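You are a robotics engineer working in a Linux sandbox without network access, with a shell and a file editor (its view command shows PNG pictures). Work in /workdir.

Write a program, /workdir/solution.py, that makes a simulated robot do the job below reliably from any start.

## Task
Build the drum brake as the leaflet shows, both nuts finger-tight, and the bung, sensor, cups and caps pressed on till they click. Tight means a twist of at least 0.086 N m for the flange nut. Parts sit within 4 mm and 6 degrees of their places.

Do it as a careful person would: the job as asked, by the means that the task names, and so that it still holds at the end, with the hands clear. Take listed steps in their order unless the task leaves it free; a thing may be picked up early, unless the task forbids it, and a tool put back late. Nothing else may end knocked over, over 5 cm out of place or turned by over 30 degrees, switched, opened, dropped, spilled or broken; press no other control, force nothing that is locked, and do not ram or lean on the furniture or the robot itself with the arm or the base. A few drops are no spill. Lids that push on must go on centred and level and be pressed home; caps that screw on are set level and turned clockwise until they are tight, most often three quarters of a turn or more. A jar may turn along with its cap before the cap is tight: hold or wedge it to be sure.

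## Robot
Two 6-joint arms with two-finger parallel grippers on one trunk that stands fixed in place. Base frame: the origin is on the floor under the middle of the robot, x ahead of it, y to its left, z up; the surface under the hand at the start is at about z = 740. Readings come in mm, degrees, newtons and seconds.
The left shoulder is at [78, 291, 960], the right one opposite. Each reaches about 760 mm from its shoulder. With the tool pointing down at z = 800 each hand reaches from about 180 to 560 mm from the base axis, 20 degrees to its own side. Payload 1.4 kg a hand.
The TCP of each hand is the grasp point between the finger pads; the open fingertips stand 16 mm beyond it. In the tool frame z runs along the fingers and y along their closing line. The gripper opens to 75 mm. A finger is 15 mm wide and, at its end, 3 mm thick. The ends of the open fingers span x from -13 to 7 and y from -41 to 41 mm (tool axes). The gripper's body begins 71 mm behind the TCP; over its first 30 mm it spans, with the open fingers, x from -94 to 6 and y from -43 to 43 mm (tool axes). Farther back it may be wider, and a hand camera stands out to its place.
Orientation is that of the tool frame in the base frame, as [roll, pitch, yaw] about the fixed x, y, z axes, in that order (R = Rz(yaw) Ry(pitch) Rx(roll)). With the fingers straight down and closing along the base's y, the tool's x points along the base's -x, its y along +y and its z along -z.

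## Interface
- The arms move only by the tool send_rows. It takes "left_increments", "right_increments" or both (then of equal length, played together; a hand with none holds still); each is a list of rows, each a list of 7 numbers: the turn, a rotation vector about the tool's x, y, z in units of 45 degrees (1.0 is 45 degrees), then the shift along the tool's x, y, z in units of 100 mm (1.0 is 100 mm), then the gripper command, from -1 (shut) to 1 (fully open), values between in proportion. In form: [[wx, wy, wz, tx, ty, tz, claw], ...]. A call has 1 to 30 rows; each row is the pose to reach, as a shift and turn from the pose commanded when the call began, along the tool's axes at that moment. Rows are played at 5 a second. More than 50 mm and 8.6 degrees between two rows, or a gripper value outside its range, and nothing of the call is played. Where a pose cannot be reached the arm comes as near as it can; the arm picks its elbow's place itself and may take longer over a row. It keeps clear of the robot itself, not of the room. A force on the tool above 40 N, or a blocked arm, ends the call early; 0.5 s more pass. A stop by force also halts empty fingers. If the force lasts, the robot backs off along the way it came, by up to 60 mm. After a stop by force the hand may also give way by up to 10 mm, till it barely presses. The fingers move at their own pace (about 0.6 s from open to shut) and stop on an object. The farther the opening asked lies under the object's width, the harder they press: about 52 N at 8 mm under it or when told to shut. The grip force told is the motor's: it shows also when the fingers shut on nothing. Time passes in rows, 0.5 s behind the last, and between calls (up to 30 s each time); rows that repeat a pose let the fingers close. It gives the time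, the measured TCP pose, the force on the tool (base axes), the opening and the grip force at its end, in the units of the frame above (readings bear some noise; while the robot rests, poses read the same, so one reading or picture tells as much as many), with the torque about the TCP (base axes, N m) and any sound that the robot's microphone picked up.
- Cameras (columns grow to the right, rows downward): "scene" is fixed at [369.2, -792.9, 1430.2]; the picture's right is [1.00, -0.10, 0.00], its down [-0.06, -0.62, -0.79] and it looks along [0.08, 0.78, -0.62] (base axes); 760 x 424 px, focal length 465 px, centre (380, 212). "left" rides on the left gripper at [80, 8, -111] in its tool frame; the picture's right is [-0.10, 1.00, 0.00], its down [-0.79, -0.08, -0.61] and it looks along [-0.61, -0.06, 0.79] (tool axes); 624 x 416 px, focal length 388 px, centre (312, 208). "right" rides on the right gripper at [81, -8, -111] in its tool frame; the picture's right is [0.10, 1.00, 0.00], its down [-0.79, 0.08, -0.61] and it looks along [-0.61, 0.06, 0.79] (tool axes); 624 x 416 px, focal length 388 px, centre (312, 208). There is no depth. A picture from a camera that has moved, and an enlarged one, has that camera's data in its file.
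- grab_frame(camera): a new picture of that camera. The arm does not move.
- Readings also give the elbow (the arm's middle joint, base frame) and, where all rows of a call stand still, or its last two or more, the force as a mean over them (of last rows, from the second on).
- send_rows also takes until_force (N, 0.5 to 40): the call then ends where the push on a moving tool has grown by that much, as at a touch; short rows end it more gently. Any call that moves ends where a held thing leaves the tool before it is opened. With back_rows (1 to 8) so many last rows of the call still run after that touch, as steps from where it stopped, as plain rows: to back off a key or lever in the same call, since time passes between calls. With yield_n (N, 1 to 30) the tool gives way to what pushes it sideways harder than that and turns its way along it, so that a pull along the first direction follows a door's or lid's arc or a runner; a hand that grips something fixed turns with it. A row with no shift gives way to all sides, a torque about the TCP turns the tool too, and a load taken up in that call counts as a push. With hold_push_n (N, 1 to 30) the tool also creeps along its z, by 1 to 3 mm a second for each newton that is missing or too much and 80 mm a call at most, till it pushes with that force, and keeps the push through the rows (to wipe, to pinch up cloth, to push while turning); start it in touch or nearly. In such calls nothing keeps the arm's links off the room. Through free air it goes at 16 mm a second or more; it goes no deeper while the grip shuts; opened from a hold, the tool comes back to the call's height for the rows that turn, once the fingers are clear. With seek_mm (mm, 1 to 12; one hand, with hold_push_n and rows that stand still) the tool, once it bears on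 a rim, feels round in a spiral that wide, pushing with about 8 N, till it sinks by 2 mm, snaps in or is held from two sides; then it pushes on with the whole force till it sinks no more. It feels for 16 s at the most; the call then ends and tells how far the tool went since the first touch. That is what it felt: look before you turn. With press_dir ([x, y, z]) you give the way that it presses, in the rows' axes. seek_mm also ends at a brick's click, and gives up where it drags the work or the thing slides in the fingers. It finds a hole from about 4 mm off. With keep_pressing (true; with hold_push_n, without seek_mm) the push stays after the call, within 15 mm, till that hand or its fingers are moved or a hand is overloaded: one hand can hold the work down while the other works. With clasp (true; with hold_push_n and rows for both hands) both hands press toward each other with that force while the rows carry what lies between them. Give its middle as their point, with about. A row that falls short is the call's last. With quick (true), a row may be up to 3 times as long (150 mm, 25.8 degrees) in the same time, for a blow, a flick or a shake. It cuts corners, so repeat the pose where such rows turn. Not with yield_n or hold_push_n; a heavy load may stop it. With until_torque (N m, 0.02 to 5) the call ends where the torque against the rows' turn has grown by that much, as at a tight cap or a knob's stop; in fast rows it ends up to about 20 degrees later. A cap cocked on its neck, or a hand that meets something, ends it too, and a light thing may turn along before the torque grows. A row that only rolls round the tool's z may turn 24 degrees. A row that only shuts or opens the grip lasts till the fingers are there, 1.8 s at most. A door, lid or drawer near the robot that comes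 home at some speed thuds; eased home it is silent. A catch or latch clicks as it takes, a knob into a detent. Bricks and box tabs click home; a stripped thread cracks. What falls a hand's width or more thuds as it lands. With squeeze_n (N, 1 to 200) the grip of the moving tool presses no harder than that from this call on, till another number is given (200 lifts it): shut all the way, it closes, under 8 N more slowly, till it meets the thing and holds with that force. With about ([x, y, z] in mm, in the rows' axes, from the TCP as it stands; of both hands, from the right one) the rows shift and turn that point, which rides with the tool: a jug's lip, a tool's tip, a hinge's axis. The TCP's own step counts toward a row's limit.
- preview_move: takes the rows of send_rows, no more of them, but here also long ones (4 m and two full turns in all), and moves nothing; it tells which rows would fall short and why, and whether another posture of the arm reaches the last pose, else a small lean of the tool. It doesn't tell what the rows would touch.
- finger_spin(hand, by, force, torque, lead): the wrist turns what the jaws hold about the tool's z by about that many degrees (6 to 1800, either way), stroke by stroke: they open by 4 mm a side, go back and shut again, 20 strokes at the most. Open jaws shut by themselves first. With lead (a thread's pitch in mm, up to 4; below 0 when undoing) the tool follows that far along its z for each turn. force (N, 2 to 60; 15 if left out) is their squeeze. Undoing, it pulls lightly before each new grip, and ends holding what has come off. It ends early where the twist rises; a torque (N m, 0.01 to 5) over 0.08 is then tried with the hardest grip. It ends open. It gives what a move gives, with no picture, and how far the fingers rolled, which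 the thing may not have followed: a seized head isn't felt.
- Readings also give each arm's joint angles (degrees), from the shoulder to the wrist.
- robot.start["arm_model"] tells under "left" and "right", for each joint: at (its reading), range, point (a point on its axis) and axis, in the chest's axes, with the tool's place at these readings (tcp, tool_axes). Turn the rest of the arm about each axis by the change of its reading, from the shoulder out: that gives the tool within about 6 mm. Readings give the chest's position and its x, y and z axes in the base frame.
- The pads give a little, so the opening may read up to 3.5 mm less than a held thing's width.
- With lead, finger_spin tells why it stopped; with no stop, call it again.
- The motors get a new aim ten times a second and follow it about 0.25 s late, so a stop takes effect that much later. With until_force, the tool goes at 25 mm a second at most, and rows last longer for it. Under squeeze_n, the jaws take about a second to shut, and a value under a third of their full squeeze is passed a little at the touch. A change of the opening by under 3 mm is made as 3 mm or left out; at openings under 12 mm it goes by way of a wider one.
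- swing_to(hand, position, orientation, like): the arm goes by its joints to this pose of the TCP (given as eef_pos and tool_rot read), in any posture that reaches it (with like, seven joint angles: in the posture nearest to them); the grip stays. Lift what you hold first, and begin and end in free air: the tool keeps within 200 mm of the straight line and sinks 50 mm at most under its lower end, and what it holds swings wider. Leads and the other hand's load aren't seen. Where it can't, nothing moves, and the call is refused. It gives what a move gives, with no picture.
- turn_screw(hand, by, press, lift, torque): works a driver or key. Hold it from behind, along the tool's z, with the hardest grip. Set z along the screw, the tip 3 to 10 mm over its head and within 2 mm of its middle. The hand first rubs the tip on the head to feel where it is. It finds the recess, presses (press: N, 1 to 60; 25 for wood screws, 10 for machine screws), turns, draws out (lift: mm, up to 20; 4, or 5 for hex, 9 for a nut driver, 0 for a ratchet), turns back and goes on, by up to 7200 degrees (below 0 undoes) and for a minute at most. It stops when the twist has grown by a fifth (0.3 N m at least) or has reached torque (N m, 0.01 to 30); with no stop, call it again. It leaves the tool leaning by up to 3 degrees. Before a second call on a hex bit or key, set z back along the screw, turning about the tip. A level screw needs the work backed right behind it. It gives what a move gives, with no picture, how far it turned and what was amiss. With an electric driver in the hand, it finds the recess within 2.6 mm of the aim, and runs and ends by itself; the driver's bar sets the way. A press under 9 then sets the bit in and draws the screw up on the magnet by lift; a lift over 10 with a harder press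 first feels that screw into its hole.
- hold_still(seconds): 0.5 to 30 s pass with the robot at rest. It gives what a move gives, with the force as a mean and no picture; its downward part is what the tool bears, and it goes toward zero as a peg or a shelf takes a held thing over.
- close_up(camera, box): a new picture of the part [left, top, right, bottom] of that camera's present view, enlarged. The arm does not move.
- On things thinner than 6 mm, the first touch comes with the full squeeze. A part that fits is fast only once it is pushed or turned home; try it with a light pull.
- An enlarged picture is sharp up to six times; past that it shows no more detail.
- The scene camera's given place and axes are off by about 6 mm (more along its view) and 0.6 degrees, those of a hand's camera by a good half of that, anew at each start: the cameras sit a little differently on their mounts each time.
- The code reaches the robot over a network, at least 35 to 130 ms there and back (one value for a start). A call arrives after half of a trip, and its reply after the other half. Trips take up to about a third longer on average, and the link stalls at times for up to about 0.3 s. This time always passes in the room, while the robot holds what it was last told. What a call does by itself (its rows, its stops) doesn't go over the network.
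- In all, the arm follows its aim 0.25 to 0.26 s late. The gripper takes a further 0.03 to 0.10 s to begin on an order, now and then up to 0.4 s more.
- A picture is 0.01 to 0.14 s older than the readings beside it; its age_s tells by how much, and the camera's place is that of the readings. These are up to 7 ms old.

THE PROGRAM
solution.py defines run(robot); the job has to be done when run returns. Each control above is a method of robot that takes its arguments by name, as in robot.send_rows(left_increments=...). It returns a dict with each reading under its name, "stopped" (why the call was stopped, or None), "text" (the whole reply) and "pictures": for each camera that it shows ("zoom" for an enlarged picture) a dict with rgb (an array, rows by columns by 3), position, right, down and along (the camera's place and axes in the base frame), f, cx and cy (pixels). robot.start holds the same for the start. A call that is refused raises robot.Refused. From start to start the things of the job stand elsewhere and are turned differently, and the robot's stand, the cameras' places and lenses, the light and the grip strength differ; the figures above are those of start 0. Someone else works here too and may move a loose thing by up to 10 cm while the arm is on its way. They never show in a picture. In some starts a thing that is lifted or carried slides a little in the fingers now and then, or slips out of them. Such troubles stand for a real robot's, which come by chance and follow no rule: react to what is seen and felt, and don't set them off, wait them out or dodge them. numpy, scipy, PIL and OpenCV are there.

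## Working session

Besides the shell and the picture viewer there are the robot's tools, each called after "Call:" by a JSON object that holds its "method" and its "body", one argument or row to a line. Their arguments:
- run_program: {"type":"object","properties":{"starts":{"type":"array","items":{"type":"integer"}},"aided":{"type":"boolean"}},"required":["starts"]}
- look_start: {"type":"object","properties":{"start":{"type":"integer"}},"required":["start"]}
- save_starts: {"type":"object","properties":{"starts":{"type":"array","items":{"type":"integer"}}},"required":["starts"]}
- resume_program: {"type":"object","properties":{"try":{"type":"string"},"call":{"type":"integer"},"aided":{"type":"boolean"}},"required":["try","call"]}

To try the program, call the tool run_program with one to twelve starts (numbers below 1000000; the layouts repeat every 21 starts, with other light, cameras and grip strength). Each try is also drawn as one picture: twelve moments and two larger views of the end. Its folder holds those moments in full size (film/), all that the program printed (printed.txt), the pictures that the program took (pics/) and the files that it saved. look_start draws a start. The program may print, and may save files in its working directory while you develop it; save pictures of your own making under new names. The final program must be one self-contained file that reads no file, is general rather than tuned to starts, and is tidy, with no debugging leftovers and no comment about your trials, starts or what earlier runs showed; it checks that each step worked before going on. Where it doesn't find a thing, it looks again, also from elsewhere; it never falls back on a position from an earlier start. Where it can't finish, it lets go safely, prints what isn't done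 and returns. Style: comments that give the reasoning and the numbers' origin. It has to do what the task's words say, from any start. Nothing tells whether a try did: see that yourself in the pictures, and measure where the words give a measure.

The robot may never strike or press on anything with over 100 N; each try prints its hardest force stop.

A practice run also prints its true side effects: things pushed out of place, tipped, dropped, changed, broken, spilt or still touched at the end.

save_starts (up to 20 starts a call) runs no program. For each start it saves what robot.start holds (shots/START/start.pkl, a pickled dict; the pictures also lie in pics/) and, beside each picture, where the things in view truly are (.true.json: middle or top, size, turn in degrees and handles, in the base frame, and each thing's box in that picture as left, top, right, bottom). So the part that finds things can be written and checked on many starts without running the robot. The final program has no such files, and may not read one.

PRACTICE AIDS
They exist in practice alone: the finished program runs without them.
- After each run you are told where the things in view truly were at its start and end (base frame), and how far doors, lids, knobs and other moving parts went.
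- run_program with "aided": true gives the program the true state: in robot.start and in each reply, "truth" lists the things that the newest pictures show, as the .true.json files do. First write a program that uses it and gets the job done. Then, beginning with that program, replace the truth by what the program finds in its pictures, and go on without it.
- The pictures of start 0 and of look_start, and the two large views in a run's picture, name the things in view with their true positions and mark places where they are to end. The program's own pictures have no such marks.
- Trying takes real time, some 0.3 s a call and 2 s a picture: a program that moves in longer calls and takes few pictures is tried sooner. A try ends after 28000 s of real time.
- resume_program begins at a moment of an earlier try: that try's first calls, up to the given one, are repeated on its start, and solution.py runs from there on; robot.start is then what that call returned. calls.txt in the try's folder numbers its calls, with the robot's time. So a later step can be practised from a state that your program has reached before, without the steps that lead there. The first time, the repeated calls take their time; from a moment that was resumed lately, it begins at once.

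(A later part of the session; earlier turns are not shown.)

```bash
cd /workdir/dev; cat src/40_arm.py
```

```text
# ---------------------------------------------------------------- what is believed, and how surely

class Belief:
    """One Kalman filter for the errors of both arms and of all things, which keep their estimates themselves."""

    def __init__(self):
        self.cov, self.members = np.zeros((0, 0)), []

    def join(self, member, cov):
        """Takes a member in and tells its rows."""
        self.members.append(member)
        self.cov = block_diag(self.cov, cov)
        return slice(len(self.cov) - len(cov), len(self.cov))

    def widen(self, rows, slope):
        """A slope by some rows as one by all of them."""
        full = np.zeros((len(slope), len(self.cov)))
        full[:, rows] = slope
        return full

    def learn(self, slope, step, before, after):
        """Passes on that a quantity with this slope has moved by a step, and its covariance from before to after."""
        gain = np.linalg.solve(before, slope @ self.cov).T
        for member in self.members:
            member.correct(gain[member.rows] @ step)
        self.cov -= gain @ (before - after) @ gain.T
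        self.cov = (self.cov + self.cov.T) / 2

    def tie(self, rows, slope, noise):
        """From now on these rows' error is what the slope makes of the present errors, plus noise."""
        self.cov[rows] = slope @ self.cov
        self.cov[:, rows] = self.cov @ slope.T
        self.cov[rows, rows] += noise


# ---------------------------------------------------------------- the arms
# The links' sizes come from robot.start["arm_model"] and from readings at many poses. Each arm turns about an upright
# axis; shoulder, elbow and wrist pitch work in that plane; then the wrist leans sideways and rolls.

AXES = dict(left=np.array([60.0, 300.0, 960.0]), right=np.array([60.0, -300.0, 960.0]))
UPPER_ARM, FOREARM, WRIST_LINK, SHOULDER_OUT = 264.0, 252.3, 74.0, 20.0
WRIST_TO_TOOL = turn(y=180) @ shift(44.3, 0, 166.3)
STRAIGHT = UPPER_ARM + FOREARM
PITCH_MIDDLE = 14.0      # the wrist pitches by 88 degrees to either side of this, and rolls by 118
STRETCH = 511.0          # from shoulder to wrist; a straighter elbow no longer follows well
# The wrist's pitch reads wrong by degrees, yet a hand that hangs straight down is about where it reads. So for each
# degree the wrist leads its reading by what that degree would cost such a hand.
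LEAD = np.radians([WRIST_LINK + 166.3, 0, -44.3])
ROW_SHIFT, ROW_TURN = 42.0, 7.5   # a little under what one row may do
# The first joint's link trails its motor by this much, as pictures of the plate showed, and the others' by less.
BACKLASH = np.array([0.14, 0.04, 0.0, 0.0, 0.0, 0.0])
TOUCH = 9.0              # N; friction and the heaviest part's weight show as up to 7
PULL = 20.0              # N; what doesn't come along with this much is stuck


class Mishap(Exception):
    """Something went wrong with a part, which has to be found and taken anew."""


def stance_of(side, pose):
    """A tool pose as the arm's azimuth, its wrist's distance out from and up from the shoulder, tilt, lean and roll."""
    wrist = pose @ inv(WRIST_TO_TOOL)
    x, y, z = wrist[:3, 3] - AXES[side]
    azimuth = np.degrees(np.arctan2(y, x))
    rot = turn(z=-azimuth) @ wrist
    tilt = -np.arctan2(rot[0, 2], rot[2, 2])
    return np.array([azimuth, np.hypot(x, y) - SHOULDER_OUT - WRIST_LINK * np.sin(tilt), z + WRIST_LINK * np.cos(tilt),
                     *np.degrees([tilt, np.arcsin(-rot[1, 2]), np.arctan2(rot[1, 0], rot[1, 1])])])


def pose_of(side, stance):
    azimuth, out, up, tilt, sideways, roll = stance
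    return (shift(*AXES[side]) @ turn(z=azimuth) @ shift(SHOULDER_OUT + out, 0, up) @ turn(y=-tilt)
            @ shift(z=-WRIST_LINK) @ turn(x=sideways) @ turn(z=roll) @ WRIST_TO_TOOL)


def joints_of(stance):
    azimuth, out, up, tilt, sideways, roll = stance
    bend = np.arccos(np.clip((out ** 2 + up ** 2 - UPPER_ARM ** 2 - FOREARM ** 2) / (2 * UPPER_ARM * FOREARM), -1, 0.9995))
    shoulder = np.arctan2(out, up) - np.arctan2(FOREARM * np.sin(bend), UPPER_ARM + FOREARM * np.cos(bend))
    shoulder, bend = np.degrees([shoulder, bend])
    return np.array([azimuth, shoulder, bend, 180 - tilt - shoulder - bend, sideways, roll])


def stance_at(joints):
    azimuth, shoulder, bend, pitch, sideways, roll = joints
    angles, links = np.radians([shoulder, shoulder + bend]), np.array([UPPER_ARM, FOREARM])
    return np.array([azimuth, links @ np.sin(angles), links @ np.cos(angles), 180 - shoulder - bend - pitch, sideways, roll])


def lengthened(stance, more):
    return np.r_[stance[0], stance[1:3] * (1 + more / norm(stance[1:3])), stance[3:]]


def lead_along(stance, offset):
    """The part of the wrist's lead that lies along the arm. A stretched elbow doesn't give all of it: pictures of the
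    plate show the hand falling short by its square over four times the length that the arm has to spare."""
    return abs(offset[3] * (LEAD[::2] * (np.cos(np.radians(stance[0])), 1)) @ unit(stance[1:3]))


def between(first, last, step=ROW_SHIFT):
    """Poses along the straight way from one pose to another."""
    way, spin = last[:3, 3] - first[:3, 3], to_twist(inv(first) @ last)[3:]
    count = int(max(norm(way) / step, norm(spin) / ROW_TURN)) + 1
    return [shift(*way * share) @ first @ turn(*spin * share) for share in np.arange(1, count + 1) / count]


class Arm:
    """One arm. Its true joints are the readings plus slowly changing offsets plus the play of the moment."""

    def __init__(self, robot, side, belief):
        self.robot, self.side, self.belief = robot, side, belief
        self.offset, self.play, self.bend = np.zeros(6), np.zeros(6), np.eye(4)
        # The task tells of 2 to 6 degrees at the hand; pictures of the plate put nearly all of it in the wrist.
        self.rows = belief.join(self, block_diag(spread(0.6, 0.5, 0.6, 3.5, 2, 3), spread(0.1, *[0.05] * 5),
                                                 spread(2, 1.5, 5, 0.3, 0.6, 0.3)))
        self.read(robot.start)
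        self.command, self.claw = self.reading, 1.0
        self.clicked = self.popped = False    # a push fit was heard to go home, or to come off
        self.load, self.gripped = None, 0.0   # the thing in the fingers, and their opening when they took it
        data = robot.start["pictures"][side]
        camera = shift(*data["position"])
        camera[:3, :3] = Rotation.from_matrix(np.c_[data["right"], data["down"], data["along"]]).as_matrix()
        self.mount = inv(self.reading) @ camera
        self.calibrate(Picture(data, None))

    def correct(self, change):
        self.offset, self.play = self.offset + change[:6], self.play + change[6:12]
        self.bend = self.bend @ from_twist(change[12:])

    def read(self, reply):
        self.reading = shift(*reply[self.side + "_eef_pos"])
        self.reading[:3, :3] = Rotation.from_euler("xyz", reply[self.side + "_tool_rot"], degrees=True).as_matrix()
        self.joints = joints_of(stance_of(self.side, self.reading))
        self.width, self.force = reply[self.side + "_width"], np.array(reply[self.side + "_force"])
        self.twist = -self.reading[:3, 2] @ reply[self.side + "_ft_torque"]   # against a clockwise roll

    def follow(self, reply):
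        """Takes a reply's readings in. Whatever has moved is less sure than before."""
        before, was, force = self.joints, self.reading, self.force
        self.read(reply)
        heard = str(reply.get("heard"))
        self.clicked, self.popped = "snap" in heard or self.clicked and "pop" not in heard, self.popped or "pop" in heard
        moved, far = self.joints - before, norm(self.reading[:3, 3] - was[:3, 3])
        far += 3 * norm(to_twist(inv(was) @ self.reading)[3:])
        kept = np.exp(-far / np.array([6, 6, 6, 30, 30, 6]))
        self.play = np.clip(self.play * np.where(BACKLASH > 0, 1, kept) - moved * (BACKLASH > 0),
                            -np.maximum(BACKLASH, np.abs(self.play)), np.maximum(BACKLASH, np.abs(self.play)))
        # A push bends the joints, by about 0.2 mm at the tool for each newton.
        bent = spread(0.01, 0.02, 0.03, 0.04, 0.02, 0) * max(norm(self.force - force) - 2, 0) ** 2
        noise = block_diag(spread(0.03, 0.05, 0.05, 0.1, 0.1, 0.1) * far / 200,
                           spread(0.05, 0.03, 0.04, 0.08, 0.08, 0.1) * (1 - kept ** 2) + bent, np.zeros((6, 6)))
        self.belief.tie(self.rows, self.belief.widen(self.rows, np.diag(np.r_[[1] * 6, kept, [1] * 6])), noise)

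    def excess(self, stance):
        """How much longer a stance is than this arm should stretch: with less to spare, the hand would hardly follow."""
        return norm(stance[1:3]) - min(STRETCH, STRAIGHT - 0.8 * lead_along(stance, self.offset))

    def in_reach(self, stance, more=0.0):
        """A stance that is drawn in as far as the arm's length calls for, and tilted as far as the wrist's pitch does."""
        longest = norm(stance[1:3]) - self.excess(stance) + more
        stance = np.r_[stance[0], min(stance[1], np.sqrt(max(longest ** 2 - stance[2] ** 2, 0))), stance[2:]]
        return stance + (0, 0, 0, max(joints_of(stance)[3] - PITCH_MIDDLE - 87, 0), 0, 0)

    def tool_with(self, offset, play):
        stance = stance_at(self.joints + offset + play)
        loss = lead_along(stance, offset) ** 2 / (4 * max(STRAIGHT - norm(stance[1:3]), 3))
        return shift(*LEAD * offset[3]) @ pose_of(self.side, lengthened(stance, -loss)) @ self.bend

    @property
    def tool(self):
        """The tool's true pose, as far as it is known."""
        return self.tool_with(self.offset, self.play)

    @property
    def camera(self):
        return self.tool @ self.mount

    def short_of(self, goal):
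        return norm((goal - self.tool)[:3, 3])

    def slope(self):
        """How the tool's true pose changes with the filter's errors."""
        back = inv(self.tool)
        by_joint = [to_twist(back @ self.tool_with(self.offset + step[:6], self.play + step[6:])) for step in 0.01 * np.eye(12)]
        return self.belief.widen(self.rows, np.c_[np.transpose(by_joint) / 0.01, np.eye(6)])

    def stance_for(self, goal):
        """The stance that will be read when the tool truly is at the goal; longer than the arm if that is too far."""
        stance = stance_of(self.side, shift(*-LEAD * self.offset[3]) @ goal @ inv(self.bend))
        lead = lead_along(stance, self.offset)
        spare = max(STRAIGHT - norm(stance[1:3]), 1.1 * lead)
        stance = lengthened(stance, (spare - np.sqrt(spare ** 2 - lead ** 2)) / 2)
        joints = joints_of(stance)
        return stance + stance_at(joints - self.offset) - stance_at(joints)

    def strain(self, goal, short=0, over=0):
        """How awkward a true pose is for the arm: small in the middle of its ranges, infinite beyond them, unless it
        may fall so far short, or turn so far into the wrist's margins."""
        stance = self.stance_for(goal)
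        _, _, bend, pitch, sideways, roll = joints_of(stance)
        excess = self.excess(stance)
        if excess > short or bend > 140 or max(abs(pitch - PITCH_MIDDLE) - 82, abs(sideways) - 70, abs(roll) - 112) > over:
            return np.inf
        return np.square([max(excess + 41, 0) / 25, max(excess + 13, 0) / 6, roll / 90, sideways / 40]).sum()

    def act(self, aim, **arguments):
        """Has the robot play rows. Tells why it stopped, if it didn't get to its aim."""
        try:
            reply = self.robot.send_rows(**arguments)
        except self.robot.Refused as refusal:
            raise Mishap(f"a move was refused: {refusal}") from None
        self.follow(reply)
        stopped = reply["stopped"] or ("out of reach" if "out of reach" in reply["text"] else None)
        self.command = self.reading if stopped else aim
        if self.load and self.width < 0.5 * self.gripped:
            self.load = None
            raise Mishap("it has slipped out of the fingers")
        return stopped

    def send(self, commands, **options):
        """Plays commanded poses, with more rows between them where one wouldn't do."""
        if not options.get("quick"):
            commands = [pose for first, last in zip([self.command] + commands, commands) for pose in between(first, last)]
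        # The motors swing past their aim for half a second after a brisk step, and the readings with them.
        before, last = (joints_of(stance_of(self.side, pose)) for pose in ([self.command] + commands)[-2:])
        commands = commands + commands[-1:] * int(np.digitize(np.abs(last - before).max(), (0.01, 0.7, 1.5)))
        for first in range(0, len(commands), 30):
            some = commands[first:first + 30]
            steps = [to_twist(inv(self.command) @ pose) for pose in some]
            options[self.side + "_increments"] = [[*map(float, np.r_[step[3:] / 45, step[:3] / 100, self.claw])] for step in steps]
            stopped = self.act(some[-1], **options)
            if stopped:
                return stopped
        return None

    def set_width(self, width):
        """Sets the opening that goes with the next rows."""
        self.claw = float(np.clip(width / 37.5 - 1, -1, 1))

    def open_to(self, width):
        self.set_width(width)
        self.send([self.command])

    def aim_for(self, goal):
        """The command for a true pose, as a step from the present one, so that the present sag is made up for."""
        way = joints_of(self.stance_for(goal)) - self.joints - self.play
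        slack = (BACKLASH * np.sign(way) + self.play) * np.minimum(np.abs(way) / 0.05, 1) * (BACKLASH > 0)
        wanted = pose_of(self.side, stance_at(self.joints + way + slack))
        aim = shift(*(wanted[:3, 3] - self.reading[:3, 3])) @ self.command
        aim[:3, :3] = wanted[:3, :3] @ self.reading[:3, :3].T @ self.command[:3, :3]
        return pose_of(self.side, self.in_reach(stance_of(self.side, aim), 2))

    def steady(self, goal, within, point=(0, 0, 0)):
        """The same goal for a point of the tool, without turning if it is only by so little: the wrist sticks most."""
        if norm(to_twist(inv(self.tool) @ goal)[3:]) > within:
            return goal
        return shift(*apply(goal, point) - apply(self.tool, point)) @ self.tool

    def glide(self, goal, step=ROW_SHIFT, **options):
        """Goes straight to a true pose."""
        return self.send(between(self.command, self.aim_for(goal), step), **options)

    def settle(self, goal, across=1.0, up=1.0):
        """Nudges the tool to a true pose. The joints stick and slip, so that full steps would only swing round it."""
        for share in (0.8, 0.6, 0.6, 0.5, 0.5):
            miss, spin = (goal - self.tool)[:3, 3], to_twist(inv(self.tool) @ goal)[3:]
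            if norm(miss[:2]) < across and abs(miss[2]) < up and norm(spin) < 1.5 or norm(self.force) > TOUCH:
                break
            self.glide(shift(*share * miss) @ self.tool @ turn(*share * spin * (norm(spin) > 1.5)))

    def wriggle(self, goal, radius, rows, twist=0.0, about=None):
        """Goes to a true pose in dying circles, which free the joints of their friction and let a bevel find its way."""
        first, last = self.command, self.aim_for(goal)
        pivot = last[:3, 3] if about is None else last[:3, 3] + about - goal[:3, 3]
        commands = []
        for row in range(1, rows + 1):
            size, angle = min(2 * (1 - row / rows), 1), 2.2 * row
            drop = (first[2, 3] - last[2, 3]) * max(1 - 1.5 * row / rows, 0)
            commands.append(shift(*pivot + (size * radius * np.cos(angle), size * radius * np.sin(angle), drop))
                            @ turn(z=size * twist * np.sin(1.5 * row)) @ shift(*-pivot) @ last)
        return self.send(commands)

    def press(self, most=37.0):
        """Presses down till a click is heard, then eases off. The robot stops at 40 N; push fits take up to 30."""
        start = self.command
        while not self.clicked and self.force[2] < most and start[2, 3] - self.command[2, 3] < 50:
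            # The soft arm also pushes sideways, which would jam the part: give way to that.
            step = np.r_[0.2 * self.force[:2], -np.clip(0.5 * (most - self.force[2]), 2, 7)]
            if self.send(between(self.command, shift(*step) @ self.command, 2.5)):
                break
        self.ease(start)
        return self.clicked

    def ease(self, above=None):
        """Takes the push off the tool, on the way back to a command from before the push."""
        above = self.command if above is None else above
        for _ in range(5):
            if abs(self.force[2]) < 3.5:
                break
            aim = above.copy()
            aim[2, 3] = self.command[2, 3] + 0.75 * self.force[2]
            self.send(between(self.command, aim, 6))

    def travel(self, goal):
        """Goes to a true pose over the plate's pins, and higher if something is in the way. Tells whether it got there."""
        if norm(to_twist(inv(self.command) @ self.reading)[3:]) > 2:   # the robot has changed its aim by itself
            self.command = self.reading
        for clear in (FLOOR + 55, FLOOR + 85):
            if not self.send(self.way_over(goal, clear)) or self.short_of(goal) < 15:
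                return True
        return False

    def way_over(self, goal, clear):
        """Commands that go up, over and down, with the hand and its load above the given height on the way over."""
        body = np.r_[hand_shape(75).corners, apply(self.load.pose, self.load.kind.shape.corners) if self.load else np.zeros((0, 3))]

        def raised(stance):
            lift = max(clear - apply(pose_of(self.side, stance), body)[:, 2].min(), 0)
            return self.in_reach(stance + (0, 0, lift, 0, 0, 0))

        def drawn_in(stance):
            return stance - (0, max(norm(pose_of(self.side, stance)[:2, 3] - AXES[self.side][:2]) - 550, 0), 0, 0, 0, 0)

        first, last = stance_of(self.side, self.command), self.in_reach(self.stance_for(goal))
        corners = [raised(first), raised(last)]
        # The leaflet stands behind the plate: a wide swing keeps well inside of it.
        if abs(first[0] - last[0]) > 8:
            corners[1:1] = [drawn_in(stance) for stance in corners]
        way = [raised(a + (b - a) * share) for a, b in zip(corners, corners[1:])
               for share in np.linspace(0, 1, 2 + int(np.abs((b - a) / (3, 36, 36, 5, 6, 6)).max()))]
        # Repeated poses keep the arm, which follows a quarter of a second late, from cutting the two corners.
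        return [pose_of(self.side, stance) for stance in way[:1] + way + way[-1:] + [last]]

    def picture(self, box=None):
        reply = (self.robot.grab_frame(camera=self.side) if box is None
                 else self.robot.close_up(camera=self.side, box=[float(edge) for edge in box]))
        return Picture(next(iter(reply["pictures"].values())), self.white)

    def picture_of(self, points):
        """A picture that is enlarged round these points, but not beyond the detail that the shapes are true to."""
        pixels, size = self.lens.project(apply(inv(self.camera), points)), self.lens.size
        low, high = np.clip(pixels.min(0) - 20, 0, size), np.clip(pixels.max(0) + 20, 0, size)
        half = size / 2 * max(((high - low) / size).max(), 0.4)
        middle = np.clip((low + high) / 2, half, size - half)
        return self.picture([*middle - half, *middle + half] if half[0] < 0.4 * size[0] else None)

    def hand(self):
        """The hand as its camera sees it."""
        return hand_shape(round(self.width, 1)).at(inv(self.mount))

    def calibrate(self, picture):
        """Finds the camera's true place from the open fingers, and its colour cast from the table."""
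        colours = picture.rgb[picture.covered(self.hand()) == 0]
        bright = colours.sum(1, dtype=int)
        self.white = picture.white = np.median(colours[bright > 0.8 * np.percentile(bright, 90)], 0)
        self.lens = picture
        cov = carry(self.mount) @ spread(3, 3, 3, 0.35, 0.35, 0.35) @ carry(self.mount).T
        fit = fit_shape(picture, hand_shape(round(self.width, 1)), inv(self.mount), cov)
        if fit and fit.quality > 0.5:
            self.mount = inv(fit.pose)
```

```bash
cd /workdir/dev; cat src/50_scene.py
```

```text
# ---------------------------------------------------------------- the things on the table

NEAR_EDGE = 270.0   # the table begins a little beyond this x
LEAFLET = 145.0     # the leaflet's foot is at least this far behind the plate's middle
FOUND = 0.4         # a poorer fit tells nothing; most true ones have a quality of 0.6 to 0.8
SEEN = 0.5          # the least quality that proves a thing to be there
# What may have happened, each as the quality under which it is tried, and the sigmas of a thing's shift and turn.
SLID = ((0.75, (2, 2, 2, 4, 4, 4)), (0.58, (5, 5, 5, 12, 12, 12)))   # in the fingers, or as it was let go
NUDGED = ((0.7, (8, 8, 0.3, 0.2, 0.2, 10)),)                         # over the table
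WRIST_PLAY = spread(0.1, 0.2, 0.3, 1.3, 0.7, 0.3)   # by joint: a hand that hangs in balance tips through 2 degrees of play


class Thing:
    """One thing. Its pose is in the base frame, or in the tool's frame while a hand holds it."""

    def __init__(self, belief, kind):
        self.belief, self.kind, self.pose = belief, kind, np.eye(4)
        self.holder = self.seat = None
        self.fast = False   # it has clicked, or is tight
        self.rows = belief.join(self, np.eye(6))

    def spread(self, *sigmas):
        """The covariance of its error, for sigmas along and about the axes that its pose is given in."""
        rot = block_diag(self.pose[:3, :3], self.pose[:3, :3])
        return rot.T @ spread(*sigmas) @ rot

    def leeway(self, *sigmas):
        """The same for a move. In the fingers, it turns about their tips, and hardly shifts along their closing line."""
        at_tips = carry(inv(self.pose) @ shift(z=12))
        return at_tips @ spread(*np.multiply(sigmas, (1, 0.15, 1, 1, 1, 1))) @ at_tips.T if self.holder else self.spread(*sigmas)

    def restart(self, pose, *sigmas):
        """Forgets what was known."""
        self.pose = pose
        self.belief.tie(self.rows, np.zeros((6, len(self.belief.cov))), self.spread(*sigmas))

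    def correct(self, change):
        self.pose = self.pose @ from_twist(change)

    @property
    def place(self):
        return self.holder.tool @ self.pose if self.holder else self.pose

    @property
    def middle(self):
        return apply(self.place, self.kind.middle)

    @property
    def corners(self):
        return apply(self.place, self.kind.shape.corners)

    def slope(self):
        """How its place changes with the filter's errors."""
        own = self.belief.widen(self.rows, np.eye(6))
        return own + carry(inv(self.pose)) @ self.holder.slope() if self.holder else own

    def doubt(self, *sigmas):
        """Allows for its having moved."""
        self.belief.cov[self.rows, self.rows] += self.spread(*sigmas)


@dataclass
class Wish:
    """A way in which a part may lie."""
    kind: Kind
    rest: np.ndarray
    ground: str
    rough: bool = False   # it may lean on something, or lie a little higher


@dataclass
class Sighting:
    kind: Kind
    place: np.ndarray
    score: float
    view: int             # tells the pictures apart
    rough: bool = False

    @property
    def middle(self):
        return apply(self.place, self.kind.middle)


def wishes(kind, fallen):
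    """The ways in which a kind of part is laid out, or may come to rest after a fall: anywhere, also on its own pin."""
    levels = dict(table=TABLE, tray=RAILS, dark=FLOOR, web=FLOOR + 18)
    laid = [Wish(kind, kind.rest(levels[ground], y=tip), ground) for ground in ["tray" if kind.in_tray else "table"]
            for tip in ((0, 90) if kind is SENSOR else (0,))]
    if not fallen:
        return laid
    tips = [(0, angle) for angle in (0, *kind.rolls)]
    if kind.size > 20:
        tips += [(12, 0), (-12, 0), (0, 12), (0, -12)]
    return (laid + [Wish(kind, kind.rest(height, *tip), ground, True) for ground, height in levels.items() for tip in tips
                    if kind.in_tray or ground != "tray"]
            + [Wish(kind, shift(z=FLOOR + kind.seats[0][2] + lift), "web", True) for lift in (0, kind.travel / 2, kind.travel)])


class Scene:
    """Finds the things and keeps track of them."""

    def __init__(self, robot):
        self.belief, self.things, self.plate, self.views = Belief(), [], None, 0
        self.arms = [Arm(robot, side, self.belief) for side in AXES]
        self.arm = self.arms[1]   # the one at work
        self.failures = []        # poses of the tool that didn't work out

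    def add(self, kind, pose, *sigmas):
        self.things.append(Thing(self.belief, kind))
        self.things[-1].restart(pose, *sigmas)
        return self.things[-1]

    def around(self, arm, middle, size, *but):
        """All that may hide, or lie behind, something at this place, in the camera's frame."""
        back, shape = inv(arm.camera), arm.hand()
        aim = apply(back, middle)
        for thing in self.things:
            other = apply(back, thing.middle)
            reach = size / norm(aim) + thing.kind.size / norm(other)
            if thing not in but and norm(unit(other) - unit(aim)) < 1.2 * reach:
                shape += thing.kind.shape.plain().at(back @ thing.place)
        return shape

    def measure(self, arm, picture, thing, maybe=()):
        """Fits a thing to a picture and, if it is there, learns from that. Tells the fit's quality.

        Maybe it has moved: that is believed only if it makes for a better fit. Where the fixed plate seems to have
        moved, the arm's wrist has."""
        pose, size = inv(arm.camera) @ thing.place, norm(thing.kind.shape.corners - thing.kind.middle).mean()
        slope = thing.slope() - carry(inv(thing.place) @ arm.tool) @ arm.slope()
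        # The model and the picture's blur put an outline off by a little, which tells most on the distance.
        ray = pose[:3, 3] @ pose[:3, :3]
        blurred = thing.kind.error + 0.2 * norm(ray) / picture.focal
        noise = spread(*[thing.kind.error + 0.02] * 3, *[0.1 + np.degrees(blurred / size)] * 3)
        noise[:3, :3] += np.outer(ray, ray) * (blurred / size) ** 2
        before = slope @ self.belief.cov @ slope.T + noise
        others = self.around(arm, thing.middle, 1.3 * size, thing)
        fit = fit_shape(picture, thing.kind.shape, pose, before, others)
        rows, doubts = thing.rows, [(under, thing.leeway(*sigmas)) for under, sigmas in maybe]
        if thing is self.plate:
            rows, doubts = slice(arm.rows.start + 6, arm.rows.start + 12), [(0.6, WRIST_PLAY)]
        for under, doubt in doubts:
            if fit and fit.quality < under:
                wider = before + slope[:, rows] @ doubt @ slope[:, rows].T
                moved = fit_shape(picture, thing.kind.shape, pose, wider, others)
                if moved and moved.quality > SEEN and moved.beats(fit):
                    self.belief.cov[rows, rows] += doubt
                    fit, before = moved, wider
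        if fit and fit.quality > FOUND:
            self.belief.learn(slope, to_twist(inv(pose) @ fit.pose), before, np.linalg.inv(np.linalg.inv(before) + fit.information))
        return fit.quality if fit else 0.0

    def look(self, arm, things, points=None, maybe=()):
        """Measures things in one picture, which is enlarged round the points, if there are any. Tells how well the last
        thing fits, which is the one that may have moved."""
        picture = arm.picture() if points is None else arm.picture_of(points)
        for thing in things[:-1]:
            self.measure(arm, picture, thing)
        return self.measure(arm, picture, things[-1], maybe)

    def viewpoint(self, arm, point, distance, tilt=-15, sideways=0, roll=0, beyond=0.3):
        """A pose from which the camera sees a point just beyond the fingertips, as steeply as the arm can."""
        ahead = apply(arm.mount, distance * unit(np.array([0, -beyond, 1])))
        x, y, _ = point - AXES[arm.side]
        for tilt in range(tilt, 56, 5):
            goal = (shift(*point) @ turn(z=np.degrees(np.arctan2(y, x))) @ turn(y=-tilt) @ turn(x=sideways)
                    @ turn(z=roll) @ turn(y=180) @ shift(*-ahead))
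            if arm.strain(goal) < 3:
                return goal
        return None

    def park(self, arm):
        """Draws an arm back to its own side, clear of the other one and of the table."""
        x, y, _ = AXES[arm.side]
        arm.travel(shift(x + 230, 1.25 * y, TABLE + 190) @ turn(z=0.06 * y) @ turn(y=180))

    def use(self, arm):
        """Only one arm works at a time."""
        if arm is not self.arm:
            self.park(self.arm)
        self.arm = arm

    def on_plate(self, point):
        return norm((point - self.plate.pose[:3, 3])[:2]) < 113 and point[2] > FLOOR

    def find_plate(self, arm, picture):
        """Looks for the round plate, then for its turn. It stands level at a known height."""
        hidden = picture.covered(arm.hand())
        wanted = (hidden == 0) & (self.on_table(arm, picture)[..., 0] > NEAR_EDGE)
        for place in propose(picture, arm.camera, DISH, shift(z=FLOOR), "table", wanted, hidden, 1):
            fits = [fit_shape(picture, PLATE.shape, inv(arm.camera) @ shift(*place[:3, 3]) @ turn(z=yaw),
                              spread(4, 4, 8, 2.5, 2.5, 8), arm.hand()) for yaw in range(0, 360, 20)]
            fit = max(filter(None, fits), key=lambda fit: fit.quality, default=None)
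            if fit and fit.quality > 0.45:
                place = arm.camera @ fit.pose
                self.plate = self.add(PLATE, shift(*place[:2, 3], FLOOR) @ turn(z=heading(place)), 20, 20, 0.3, 0.05, 0.05, 4)

    def on_table(self, arm, picture):
        """Where each pixel's ray meets the table; nowhere, if it is too flat."""
        rays = unit(picture.rays(np.dstack(np.meshgrid(*map(np.arange, picture.size))))) @ arm.camera[:3, :3].T
        return np.where(rays[..., 2:] < -0.45, arm.camera[:3, 3] + rays * (TABLE - arm.camera[2, 3]) / rays[..., 2:], -np.inf)

    def search(self, arm, picture, kinds, fallen, near=None):
        """Sightings of these kinds in a picture, or only near a point."""
        camera, sightings = arm.camera, []
        hidden = cv2.dilate(picture.covered(arm.hand()), np.ones((5, 5), np.uint8))
        points, plate = self.on_table(arm, picture), picture.covered(PLATE.shape.at(inv(camera) @ self.plate.pose)) > 0
        table = (points[..., 0] > NEAR_EDGE) & ~plate
        # The leaflet stands behind the plate and shows all parts, but none in strong colours at its true size.
        behind = (points[..., 0] > self.plate.pose[0, 3] + LEAFLET) & (np.abs(points[..., 1] - self.plate.pose[1, 3]) < 330)
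        if near is not None:
            pixels = np.dstack(np.meshgrid(*map(np.arange, picture.size)))
            close = norm(pixels - picture.project(apply(inv(camera), near))) < (kinds[0].size + 5) * picture.focal / norm(near - camera[:3, 3])
            plate, table = plate & close, table & close
        for wish in [wish for kind in kinds for wish in wishes(kind, fallen)]:
            kind, ground = wish.kind, wish.ground
            wanted = plate if ground in ("dark", "web") else table & ~behind if kind.paint in ("metal", "grey", "brown") else table
            cov = spread(2, 2, 2, 8, 8, 8) if wish.rough else spread(1, 1, 1.5, 0.7, 0.7, 1.5)
            most = len(kind.seats) + (len(kind.spots) == 1) + (kind.paint == "metal")
            for place in [place for spot in kind.spots for place in
                          propose(picture, camera, kind, wish.rest, ground, wanted & (hidden == 0), hidden, most, spot)]:
                others = self.around(arm, apply(place, kind.middle), kind.size, *[one for one in self.things if one.kind.seats])
                fit = fit_shape(picture, kind.shape, inv(camera) @ place, cov, others, ground)
                if fit:
                    found = camera @ fit.pose
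                    flat = levelled(found, kind.rest(TABLE) if wish.rough else wish.rest)
                    rough = wish.rough and norm(apply(found - flat, kind.shape.corners)).max() > 4
                    sightings.append(Sighting(kind, found if rough else flat, judge(picture, wish, fit.pose, others, hidden),
                                              self.views, rough))
        self.views += 1
        return sightings


def judge(picture, wish, pose, others, hidden):
    """The score of a sighting. A scrap of an outline tells little, and bare metal has next to nothing but its outline."""
    edges = Edges(picture, wish.kind.shape, pose, others, 200, wish.ground)
    pixels = picture.project(apply(pose, wish.kind.shape.cloud[::3]))
    share = (picture.holds(pixels) & (sample(hidden, pixels[None])[0] == 0)).mean()
    if len(edges) < 12 or wish.kind.paint == "metal" and share * edges.alignment() < 0.4:
        return 0.0
    return edges.agreement(picture, pose[None], 1.0, 200)[0] * min(share / 0.6, 1) - 0.05 * wish.rough


def levelled(pose, rest):
    """The pose that is nearest to this one among those that rest like the other."""
    return shift(*pose[:2, 3]) @ turn(z=heading(pose @ inv(rest))) @ shift(*-rest[:2, 3]) @ rest
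```

```bash
cd /workdir/dev; cat src/60_plan.py
```

```text
# ---------------------------------------------------------------- choosing a grasp

# The fingertips touch things 2 mm sooner than their pictures suggest.
FEELER = FINGER_RINGS + (FINGER_RINGS[..., 2:] > 0) * 2.0 * UP
FINGER_SIDE = np.r_[FEELER[:, 0], FEELER[::-1, 3]] * (1, 0, 1)
# The gripper's body and the camera on its bracket, as the scene camera shows them, with a little to spare.
HAND_BOXES = [np.array([(x, y, z) for x in xs for y in (-half, half) for z in zs], float)
              for xs, half, zs in (((-98, 12), 69, (-94, -53)), ((-48, 102), 24, (-144, -106)), ((-85, 0), 45, (-240, -90)))]
CAMERA = np.array([80.0, 0, -111])        # as the task gives it
SIGHT = unit(16 * UP - CAMERA)            # from the camera to the fingertips
DETOUR = 1.5                              # the cost of putting a thing down on its way
TOW = 40.0                                # how far a thing is drawn at a time


@lru_cache(maxsize=None)
def hand_pieces(shut, opened):
    """Convex hulls round the half of the hand at y > 0, while it opens from one width to another."""
    fingers = [np.concatenate([FEELER[some].reshape(-1, 3) + (0, width / 2, 0) for width in (shut, opened)])
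               for some in (slice(3, 6), slice(2, 4), slice(0, 3))]
    return [(points, np.unique(ConvexHull(points).equations.round(6), axis=0)) for points in fingers + HAND_BOXES]


def clearance(tool, points, shut, opened):
    """The gap between the hand and the table or the points. Heights are known best, so 2 mm less of it will do there."""
    points = apply(inv(tool), points - 2 * UP)
    points[:, 1] = np.abs(points[:, 1])
    gap = 6.0
    for corners, planes in hand_pieces(shut, opened):
        near = points[((points > corners.min(0) - gap) & (points < corners.max(0) + gap)).all(1)]
        lowest = apply(tool, np.r_[corners, corners * (1, -1, 1)])[:, 2].min()
        gap = min(gap, lowest - TABLE + 2, (near @ planes[:, :3].T + planes[:, 3]).max(1).min(initial=gap))
    return gap


@dataclass
class Grasp:
    grip: Grip
    tool: np.ndarray   # in the part's frame
    cost: float

    @property
    def opening(self):
        return min(max(self.grip.width + 8, 14), 75)   # under 12 mm, the fingers would go by way of a wider opening


@lru_cache(maxsize=None)
def grasps_of(kind, tipped, towed):
    """Each grip from both sides, with the tool tilted about the closing line: so the arm reaches much farther. A part
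    that is tipped over may also be taken from its side or its underside."""
    grasps = []
    for grip in kind.tows if towed else tipped and kind.rights or kind.grips:
        ways = [(swing, 0) for swing in grip.swings]
        if tipped and not kind.rights:
            ways = [(swing, 0) for swing in range(-180, 180, 15)] if len(ways) > 1 else [(0, tip) for tip in (0, 90, 180, 270)]
        for tilt in (*range(-44, 61, 4), 50, 54):   # at about 54, the camera meets the table
            tilted = turn(y=180 - tilt)
            a = apply(tilted, FINGER_SIDE)
            b, height = np.roll(a, -1, 0), a[:, 2].min() + grip.sink
            cut = (a[:, 2] > height) != (b[:, 2] > height)
            ends = a[cut, 0] + (height - a[cut, 2]) / (b - a)[cut, 2] * (b - a)[cut, 0]
            middle = np.clip(ends.mean(), a[a[:, 2].argmin(), 0] - 5, a[a[:, 2].argmin(), 0] + 5)
            # A tilted finger may also stop short of the part's middle, to stay clear of what is behind it. For a tow it
            # reaches past the middle: if the part then slips away, it is towards the robot.
            shorts = (-3,) if towed else (0, 4) if tilt > 30 else (0,)
            for side, (swing, tip), short in product((0, 180) if kind.symmetry == 1 else (0,), ways, shorts):
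                point = grip.point + (kind.middle[2] - grip.point[2]) * (1 - np.cos(np.radians(tip))) * UP
                tool = shift(*point) @ turn(z=grip.yaw + side) @ turn(swing, tip) @ shift(-middle - short, 0, -height) @ tilted
                grasps.append(Grasp(grip, tool, grip.cost + (tilt / 35) ** 2 + min(abs(swing) / 20, 1.5) ** 2 + short / 2))
    return grasps


@dataclass
class Plan:
    cost: float
    arm: Arm
    grasp: Grasp
    start: np.ndarray
    goal: np.ndarray
    first: np.ndarray   # the turns of the part's frame that the grasp goes with, where it lies and where it is to go
    last: np.ndarray
    way_in: np.ndarray  # level steps that take the hand, and then the part, round the plate's rim
    way_out: np.ndarray
    openings: tuple = ()   # of the fingers, at both ends
    blind: bool = False    # the camera won't see the part till it is lifted
    towed: bool = False


class Site:
    """One end of a part's way, with what is near it. A fine one needs a steep view and an arm that follows well."""

    def __init__(self, scene, thing, place, fine):
        self.place, self.kind, self.fine, self.failures = place, thing.kind, fine, scene.failures
        self.turns, middle = np.array(thing.kind.turns()), apply(place, thing.kind.middle)
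        points = np.concatenate([apply(other.place, other.kind.shape.cloud) for other in scene.things if other is not thing])
        self.points = points[norm(points[:, :2] - middle[:2]) < 150 + thing.kind.size]
        self.own = apply(place, thing.kind.shape.cloud)
        self.ways_in = self.ways_out = [np.zeros(3)]
        if self.own[:, 2].min() < RAILS - 3:
            self.ways_in = np.outer((0, 8, 16, 28, 45), unit((middle - scene.plate.pose[:3, 3]) * (1, 1, 0)))
            self.ways_out = [way for way in self.ways_in if norm((self.own + way - scene.plate.pose[:3, 3])[:, :2]).min() > 116]

    def tools(self, grasp):
        """The turns of the part's frame under which a grasp comes from above, each with the tool's pose. A round part
        that lies on its side is taken with the closing line about level."""
        tools = self.place @ self.turns @ grasp.tool
        steepest = 0.77 if self.kind.symmetry or abs(self.place[2, 2]) > 0.9 else 0.14
        good = (tools[:, 2, 2] < -0.45) & (np.abs(tools[:, 2, 1]) < steepest)
        return list(zip(self.turns[good], tools[good]))

    def options(self, arm, grasp):
        """The turns under which the arm can take this grasp here, the easiest first: (strain, turn)."""
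        found = []
        for turned, tool in self.tools(grasp):
            flat = max(np.degrees(np.arccos(-tool[2, :3] @ SIGHT)) - 45, 0) / 10
            failed = sum(norm(to_twist(inv(failure) @ tool) / (80, 80, 80, 20, 20, 20)) < 1 for failure in self.failures)
            strain = arm.strain(tool) + flat ** 2 if self.fine else arm.strain(tool, 9) / 2
            found.append((strain + 2 * failed, turned))
        return sorted((one for one in found if one[0] < np.inf), key=lambda one: one[0])

    def hides(self, tool):
        """Whether something stands between a small part and the camera of a hand that is coming for it."""
        middle = self.own.mean(0)
        way = unit(apply(shift(z=25) @ tool, CAMERA) - middle)
        along = (self.points - middle) @ way
        return self.kind.size < 20 and (norm(self.points - middle - np.outer(along, way))[along > 0] < 2).any()

    def best(self, options, grasp, bound):
        """The cheapest of these options that leaves room for the hand: (cost, turn, way in, way out)."""
        def price(gap):
            return max(4.5 - gap, 0) ** 2 / 4 if gap > 1.5 else np.inf

        def easiest(tool, ways, shut, opened, past_it):
            best, there = (np.inf, None), clearance(tool, self.points, shut, opened)
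            for way in ways:
                if norm(way) / 40 + price(there) >= best[0]:
                    break
                steps = [shift(*way * share + lift * UP) @ tool for share, lift in ((0.5, 0), (1, 1), (1, 10), (1, 22), (1, 36))]
                gap = min(there, *(clearance(step, self.points, shut, opened) for step in steps))
                if past_it and way.any():
                    gap = min(gap, *(clearance(step, self.own, opened, opened + 0.1) for step in steps))
                best = min(best, (norm(way) / 40 + price(gap), way), key=lambda one: one[0])
            return best

        best, width, opening = (bound, None, None, None), grasp.grip.width, grasp.opening
        for strain, turned in options:
            tool = self.place @ turned @ grasp.tool
            if strain < best[0] and not self.fine:
                strain += 4 * self.hides(tool)
            if (strain < best[0] and strain + 2 * price(clearance(tool, self.points, width + 2, opening)) < best[0]
                    and clearance(tool, self.own, opening, opening + 0.1) > 1.5):
                cost_in, way_in = easiest(tool, self.ways_in, width + 2, opening, True)
                cost_out, way_out = (easiest(tool, self.ways_out, width, width + 2, False) if len(self.ways_in) > 1
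                                     else (cost_in, way_in))
                if strain + cost_in + cost_out < best[0]:
                    best = strain + cost_in + cost_out, turned, way_in, way_out
        return best

    def opening(self, grasp, turned, way):
        """The widest opening that there is room for: the soft arm strays by up to 6 mm on its way down and up."""
        tool, openings = self.place @ turned @ grasp.tool, [min(grasp.opening + more, 75) for more in (12, 8, 4, 0)]
        steps = [tool] + [shift(*way + lift * UP) @ tool for lift in (1, 10, 22, 36)]
        gaps = [min(clearance(step, self.points, grasp.grip.width + 2, opening) for step in steps) for opening in openings]
        return next(opening for opening, gap in zip(openings, gaps) if gap > min(gaps[-1], 5) - 0.3)


def plan_move(scene, thing, first, last, fine, bound=np.inf, towed=False):
    """The best plan to take a thing from one place to another with one grasp; None if there is none under the bound."""
    sites, tries = [Site(scene, thing, first, False), Site(scene, thing, last, fine)], []
    for grasp in grasps_of(thing.kind, lean(first) > 20, towed):
        for arm in scene.arms if grasp.cost < bound and all(site.tools(grasp) for site in sites) else ():
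            puts = sites[1].options(arm, grasp)
            picks = puts and grasp.cost + puts[0][0] < bound and sites[0].options(arm, grasp)
            if picks:
                tries.append((grasp.cost + picks[0][0] + puts[0][0], arm, grasp, picks, puts))
    best = None
    for least, arm, grasp, picks, puts in sorted(tries, key=lambda one: one[0]):
        if least >= bound:
            break
        put = sites[1].best(puts, grasp, bound - grasp.cost - picks[0][0])
        pick = put if put[1] is None else sites[0].best(picks, grasp, bound - grasp.cost - put[0])
        if pick[1] is not None:
            bound = grasp.cost + pick[0] + put[0]
            best = Plan(bound, arm, grasp, first, last, pick[1], put[1], pick[2], pick[3])
    if best:
        best.openings = sites[0].opening(best.grasp, best.first, best.way_in), sites[1].opening(best.grasp, best.last, 0)
        best.blind = sites[0].hides(first @ best.first @ best.grasp.tool)
    return best


def free_places(scene, thing, tip=0):
    """Poses for a thing on the table in front of the plate, where both arms get at it: the roomiest for each heading."""
    kind = thing.kind
    others = KDTree(np.concatenate([apply(other.place, other.kind.shape.cloud[::5])[:, :2]
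                                    for other in scene.things if other is not thing]))
    for yaw in range(0, 360, 45) if tip else (0, 45, -45, 90, -90) if kind.size > 20 else (0,):
        places = []
        for x, y in product(range(320, 441, 20), range(-160, 221, 20)):
            place = shift(x, y) @ turn(z=yaw) @ shift(*-apply(turn(y=tip), kind.middle)[:2]) @ kind.rest(TABLE, y=tip)
            own = apply(place, kind.shape.corners)[:, :2]
            room = others.query(np.r_[own, [(x, y)]])[0].min()
            if room > 15 and own[:, 0].min() > NEAR_EDGE + 30:
                places.append((min(room, 45) - abs(y) / 10 - abs(x - 370) / 10, place))
        if places:
            yield max(places, key=lambda one: one[0])[1]


def plan_step(scene, thing, seat):
    """The plan for a thing's next move: to its seat, or to a place from which it gets there much better."""
    # How far the cylinder has rolled after a fall hardly shows, but the table sets it straight.
    rolled = thing.kind is CYLINDER and (scene.on_plate(thing.middle) or lean(thing.pose) > 20)
    best = None if rolled else plan_move(scene, thing, thing.pose, seat, True)
    bound = best.cost if best else np.inf
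    # The cover is too flat, and the strut too uneven, to be taken well from the bare table.
    for place in free_places(scene, thing) if bound > DETOUR + 1 and not (best and thing.kind in (COVER, STRUT)) else ():
        second = plan_move(scene, thing, place, seat, True, bound - DETOUR)
        first = second and plan_move(scene, thing, thing.pose, place, False, 4 * (bound - DETOUR - second.cost))
        if first:
            best, bound = first, DETOUR + second.cost + first.cost / 4
            best.cost = bound
    return best


def plan_retreat(scene, thing, plan):
    """The plan to put a held thing down again as it now lies in the fingers: if possible where it came from, but never
    on the plate."""
    grasp, back = replace(plan.grasp, tool=inv(thing.pose)), shift(*plan.way_out) @ plan.start
    plan = replace(plan, goal=back, last=plan.first, openings=(grasp.opening,) * 2)
    for place in [back] * (not scene.on_plate(apply(back, thing.kind.middle))) + list(free_places(scene, thing)):
        site = Site(scene, thing, place, False)
        for _, turned in site.options(plan.arm, grasp):
            if clearance(place @ turned @ grasp.tool, site.points, grasp.grip.width, grasp.opening) > 0:
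                return replace(plan, goal=place, last=turned)
    return plan


def plan_way_out(scene, thing):
    """A move for a thing that can't be brought nearer to its seat as it is: a tow into reach, a turn part of the way
    to upright, or else a move of a neighbour out of the hand's way. Tells the plan and what it moves."""
    def cheapest(thing, first, places, towed=False):
        return min(filter(None, (plan_move(scene, thing, first, place, False, towed=towed) for place in places)),
                   key=lambda plan: plan.cost, default=None)

    inward = min(((axis - thing.middle) * (1, 1, 0) for axis in AXES.values()), key=norm)
    plan = norm(inward) > 620 and cheapest(thing, thing.pose, [shift(*TOW * unit(inward)) @ thing.pose], True)
    if plan:
        return replace(plan, way_out=TOW * unit(inward), towed=True), thing
    def with_next(plan):
        second = cheapest(thing, plan.goal, free_places(scene, thing))
        return plan.cost + (second.cost if second else 50)

    # From the smaller of these angles it falls upright by itself.
    for tip in [tip for tip in (20, 45, 90, 135) if tip < lean(thing.pose) - 30]:
        plans = list(filter(None, (cheapest(thing, thing.pose, [place]) for place in free_places(scene, thing, tip))))
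        if plans:
            return min(plans, key=with_next if tip == 90 else lambda plan: plan.cost), thing
    for other in sorted(scene.things, key=lambda other: norm(other.middle - thing.middle) - other.kind.size):
        near = norm(other.middle - thing.middle) < other.kind.size + thing.kind.size + 60
        plan = near and other is not thing and other.kind.seats and not other.seat and cheapest(other, other.pose, free_places(scene, other))
        if plan:
            return plan, other
    return None, thing
```

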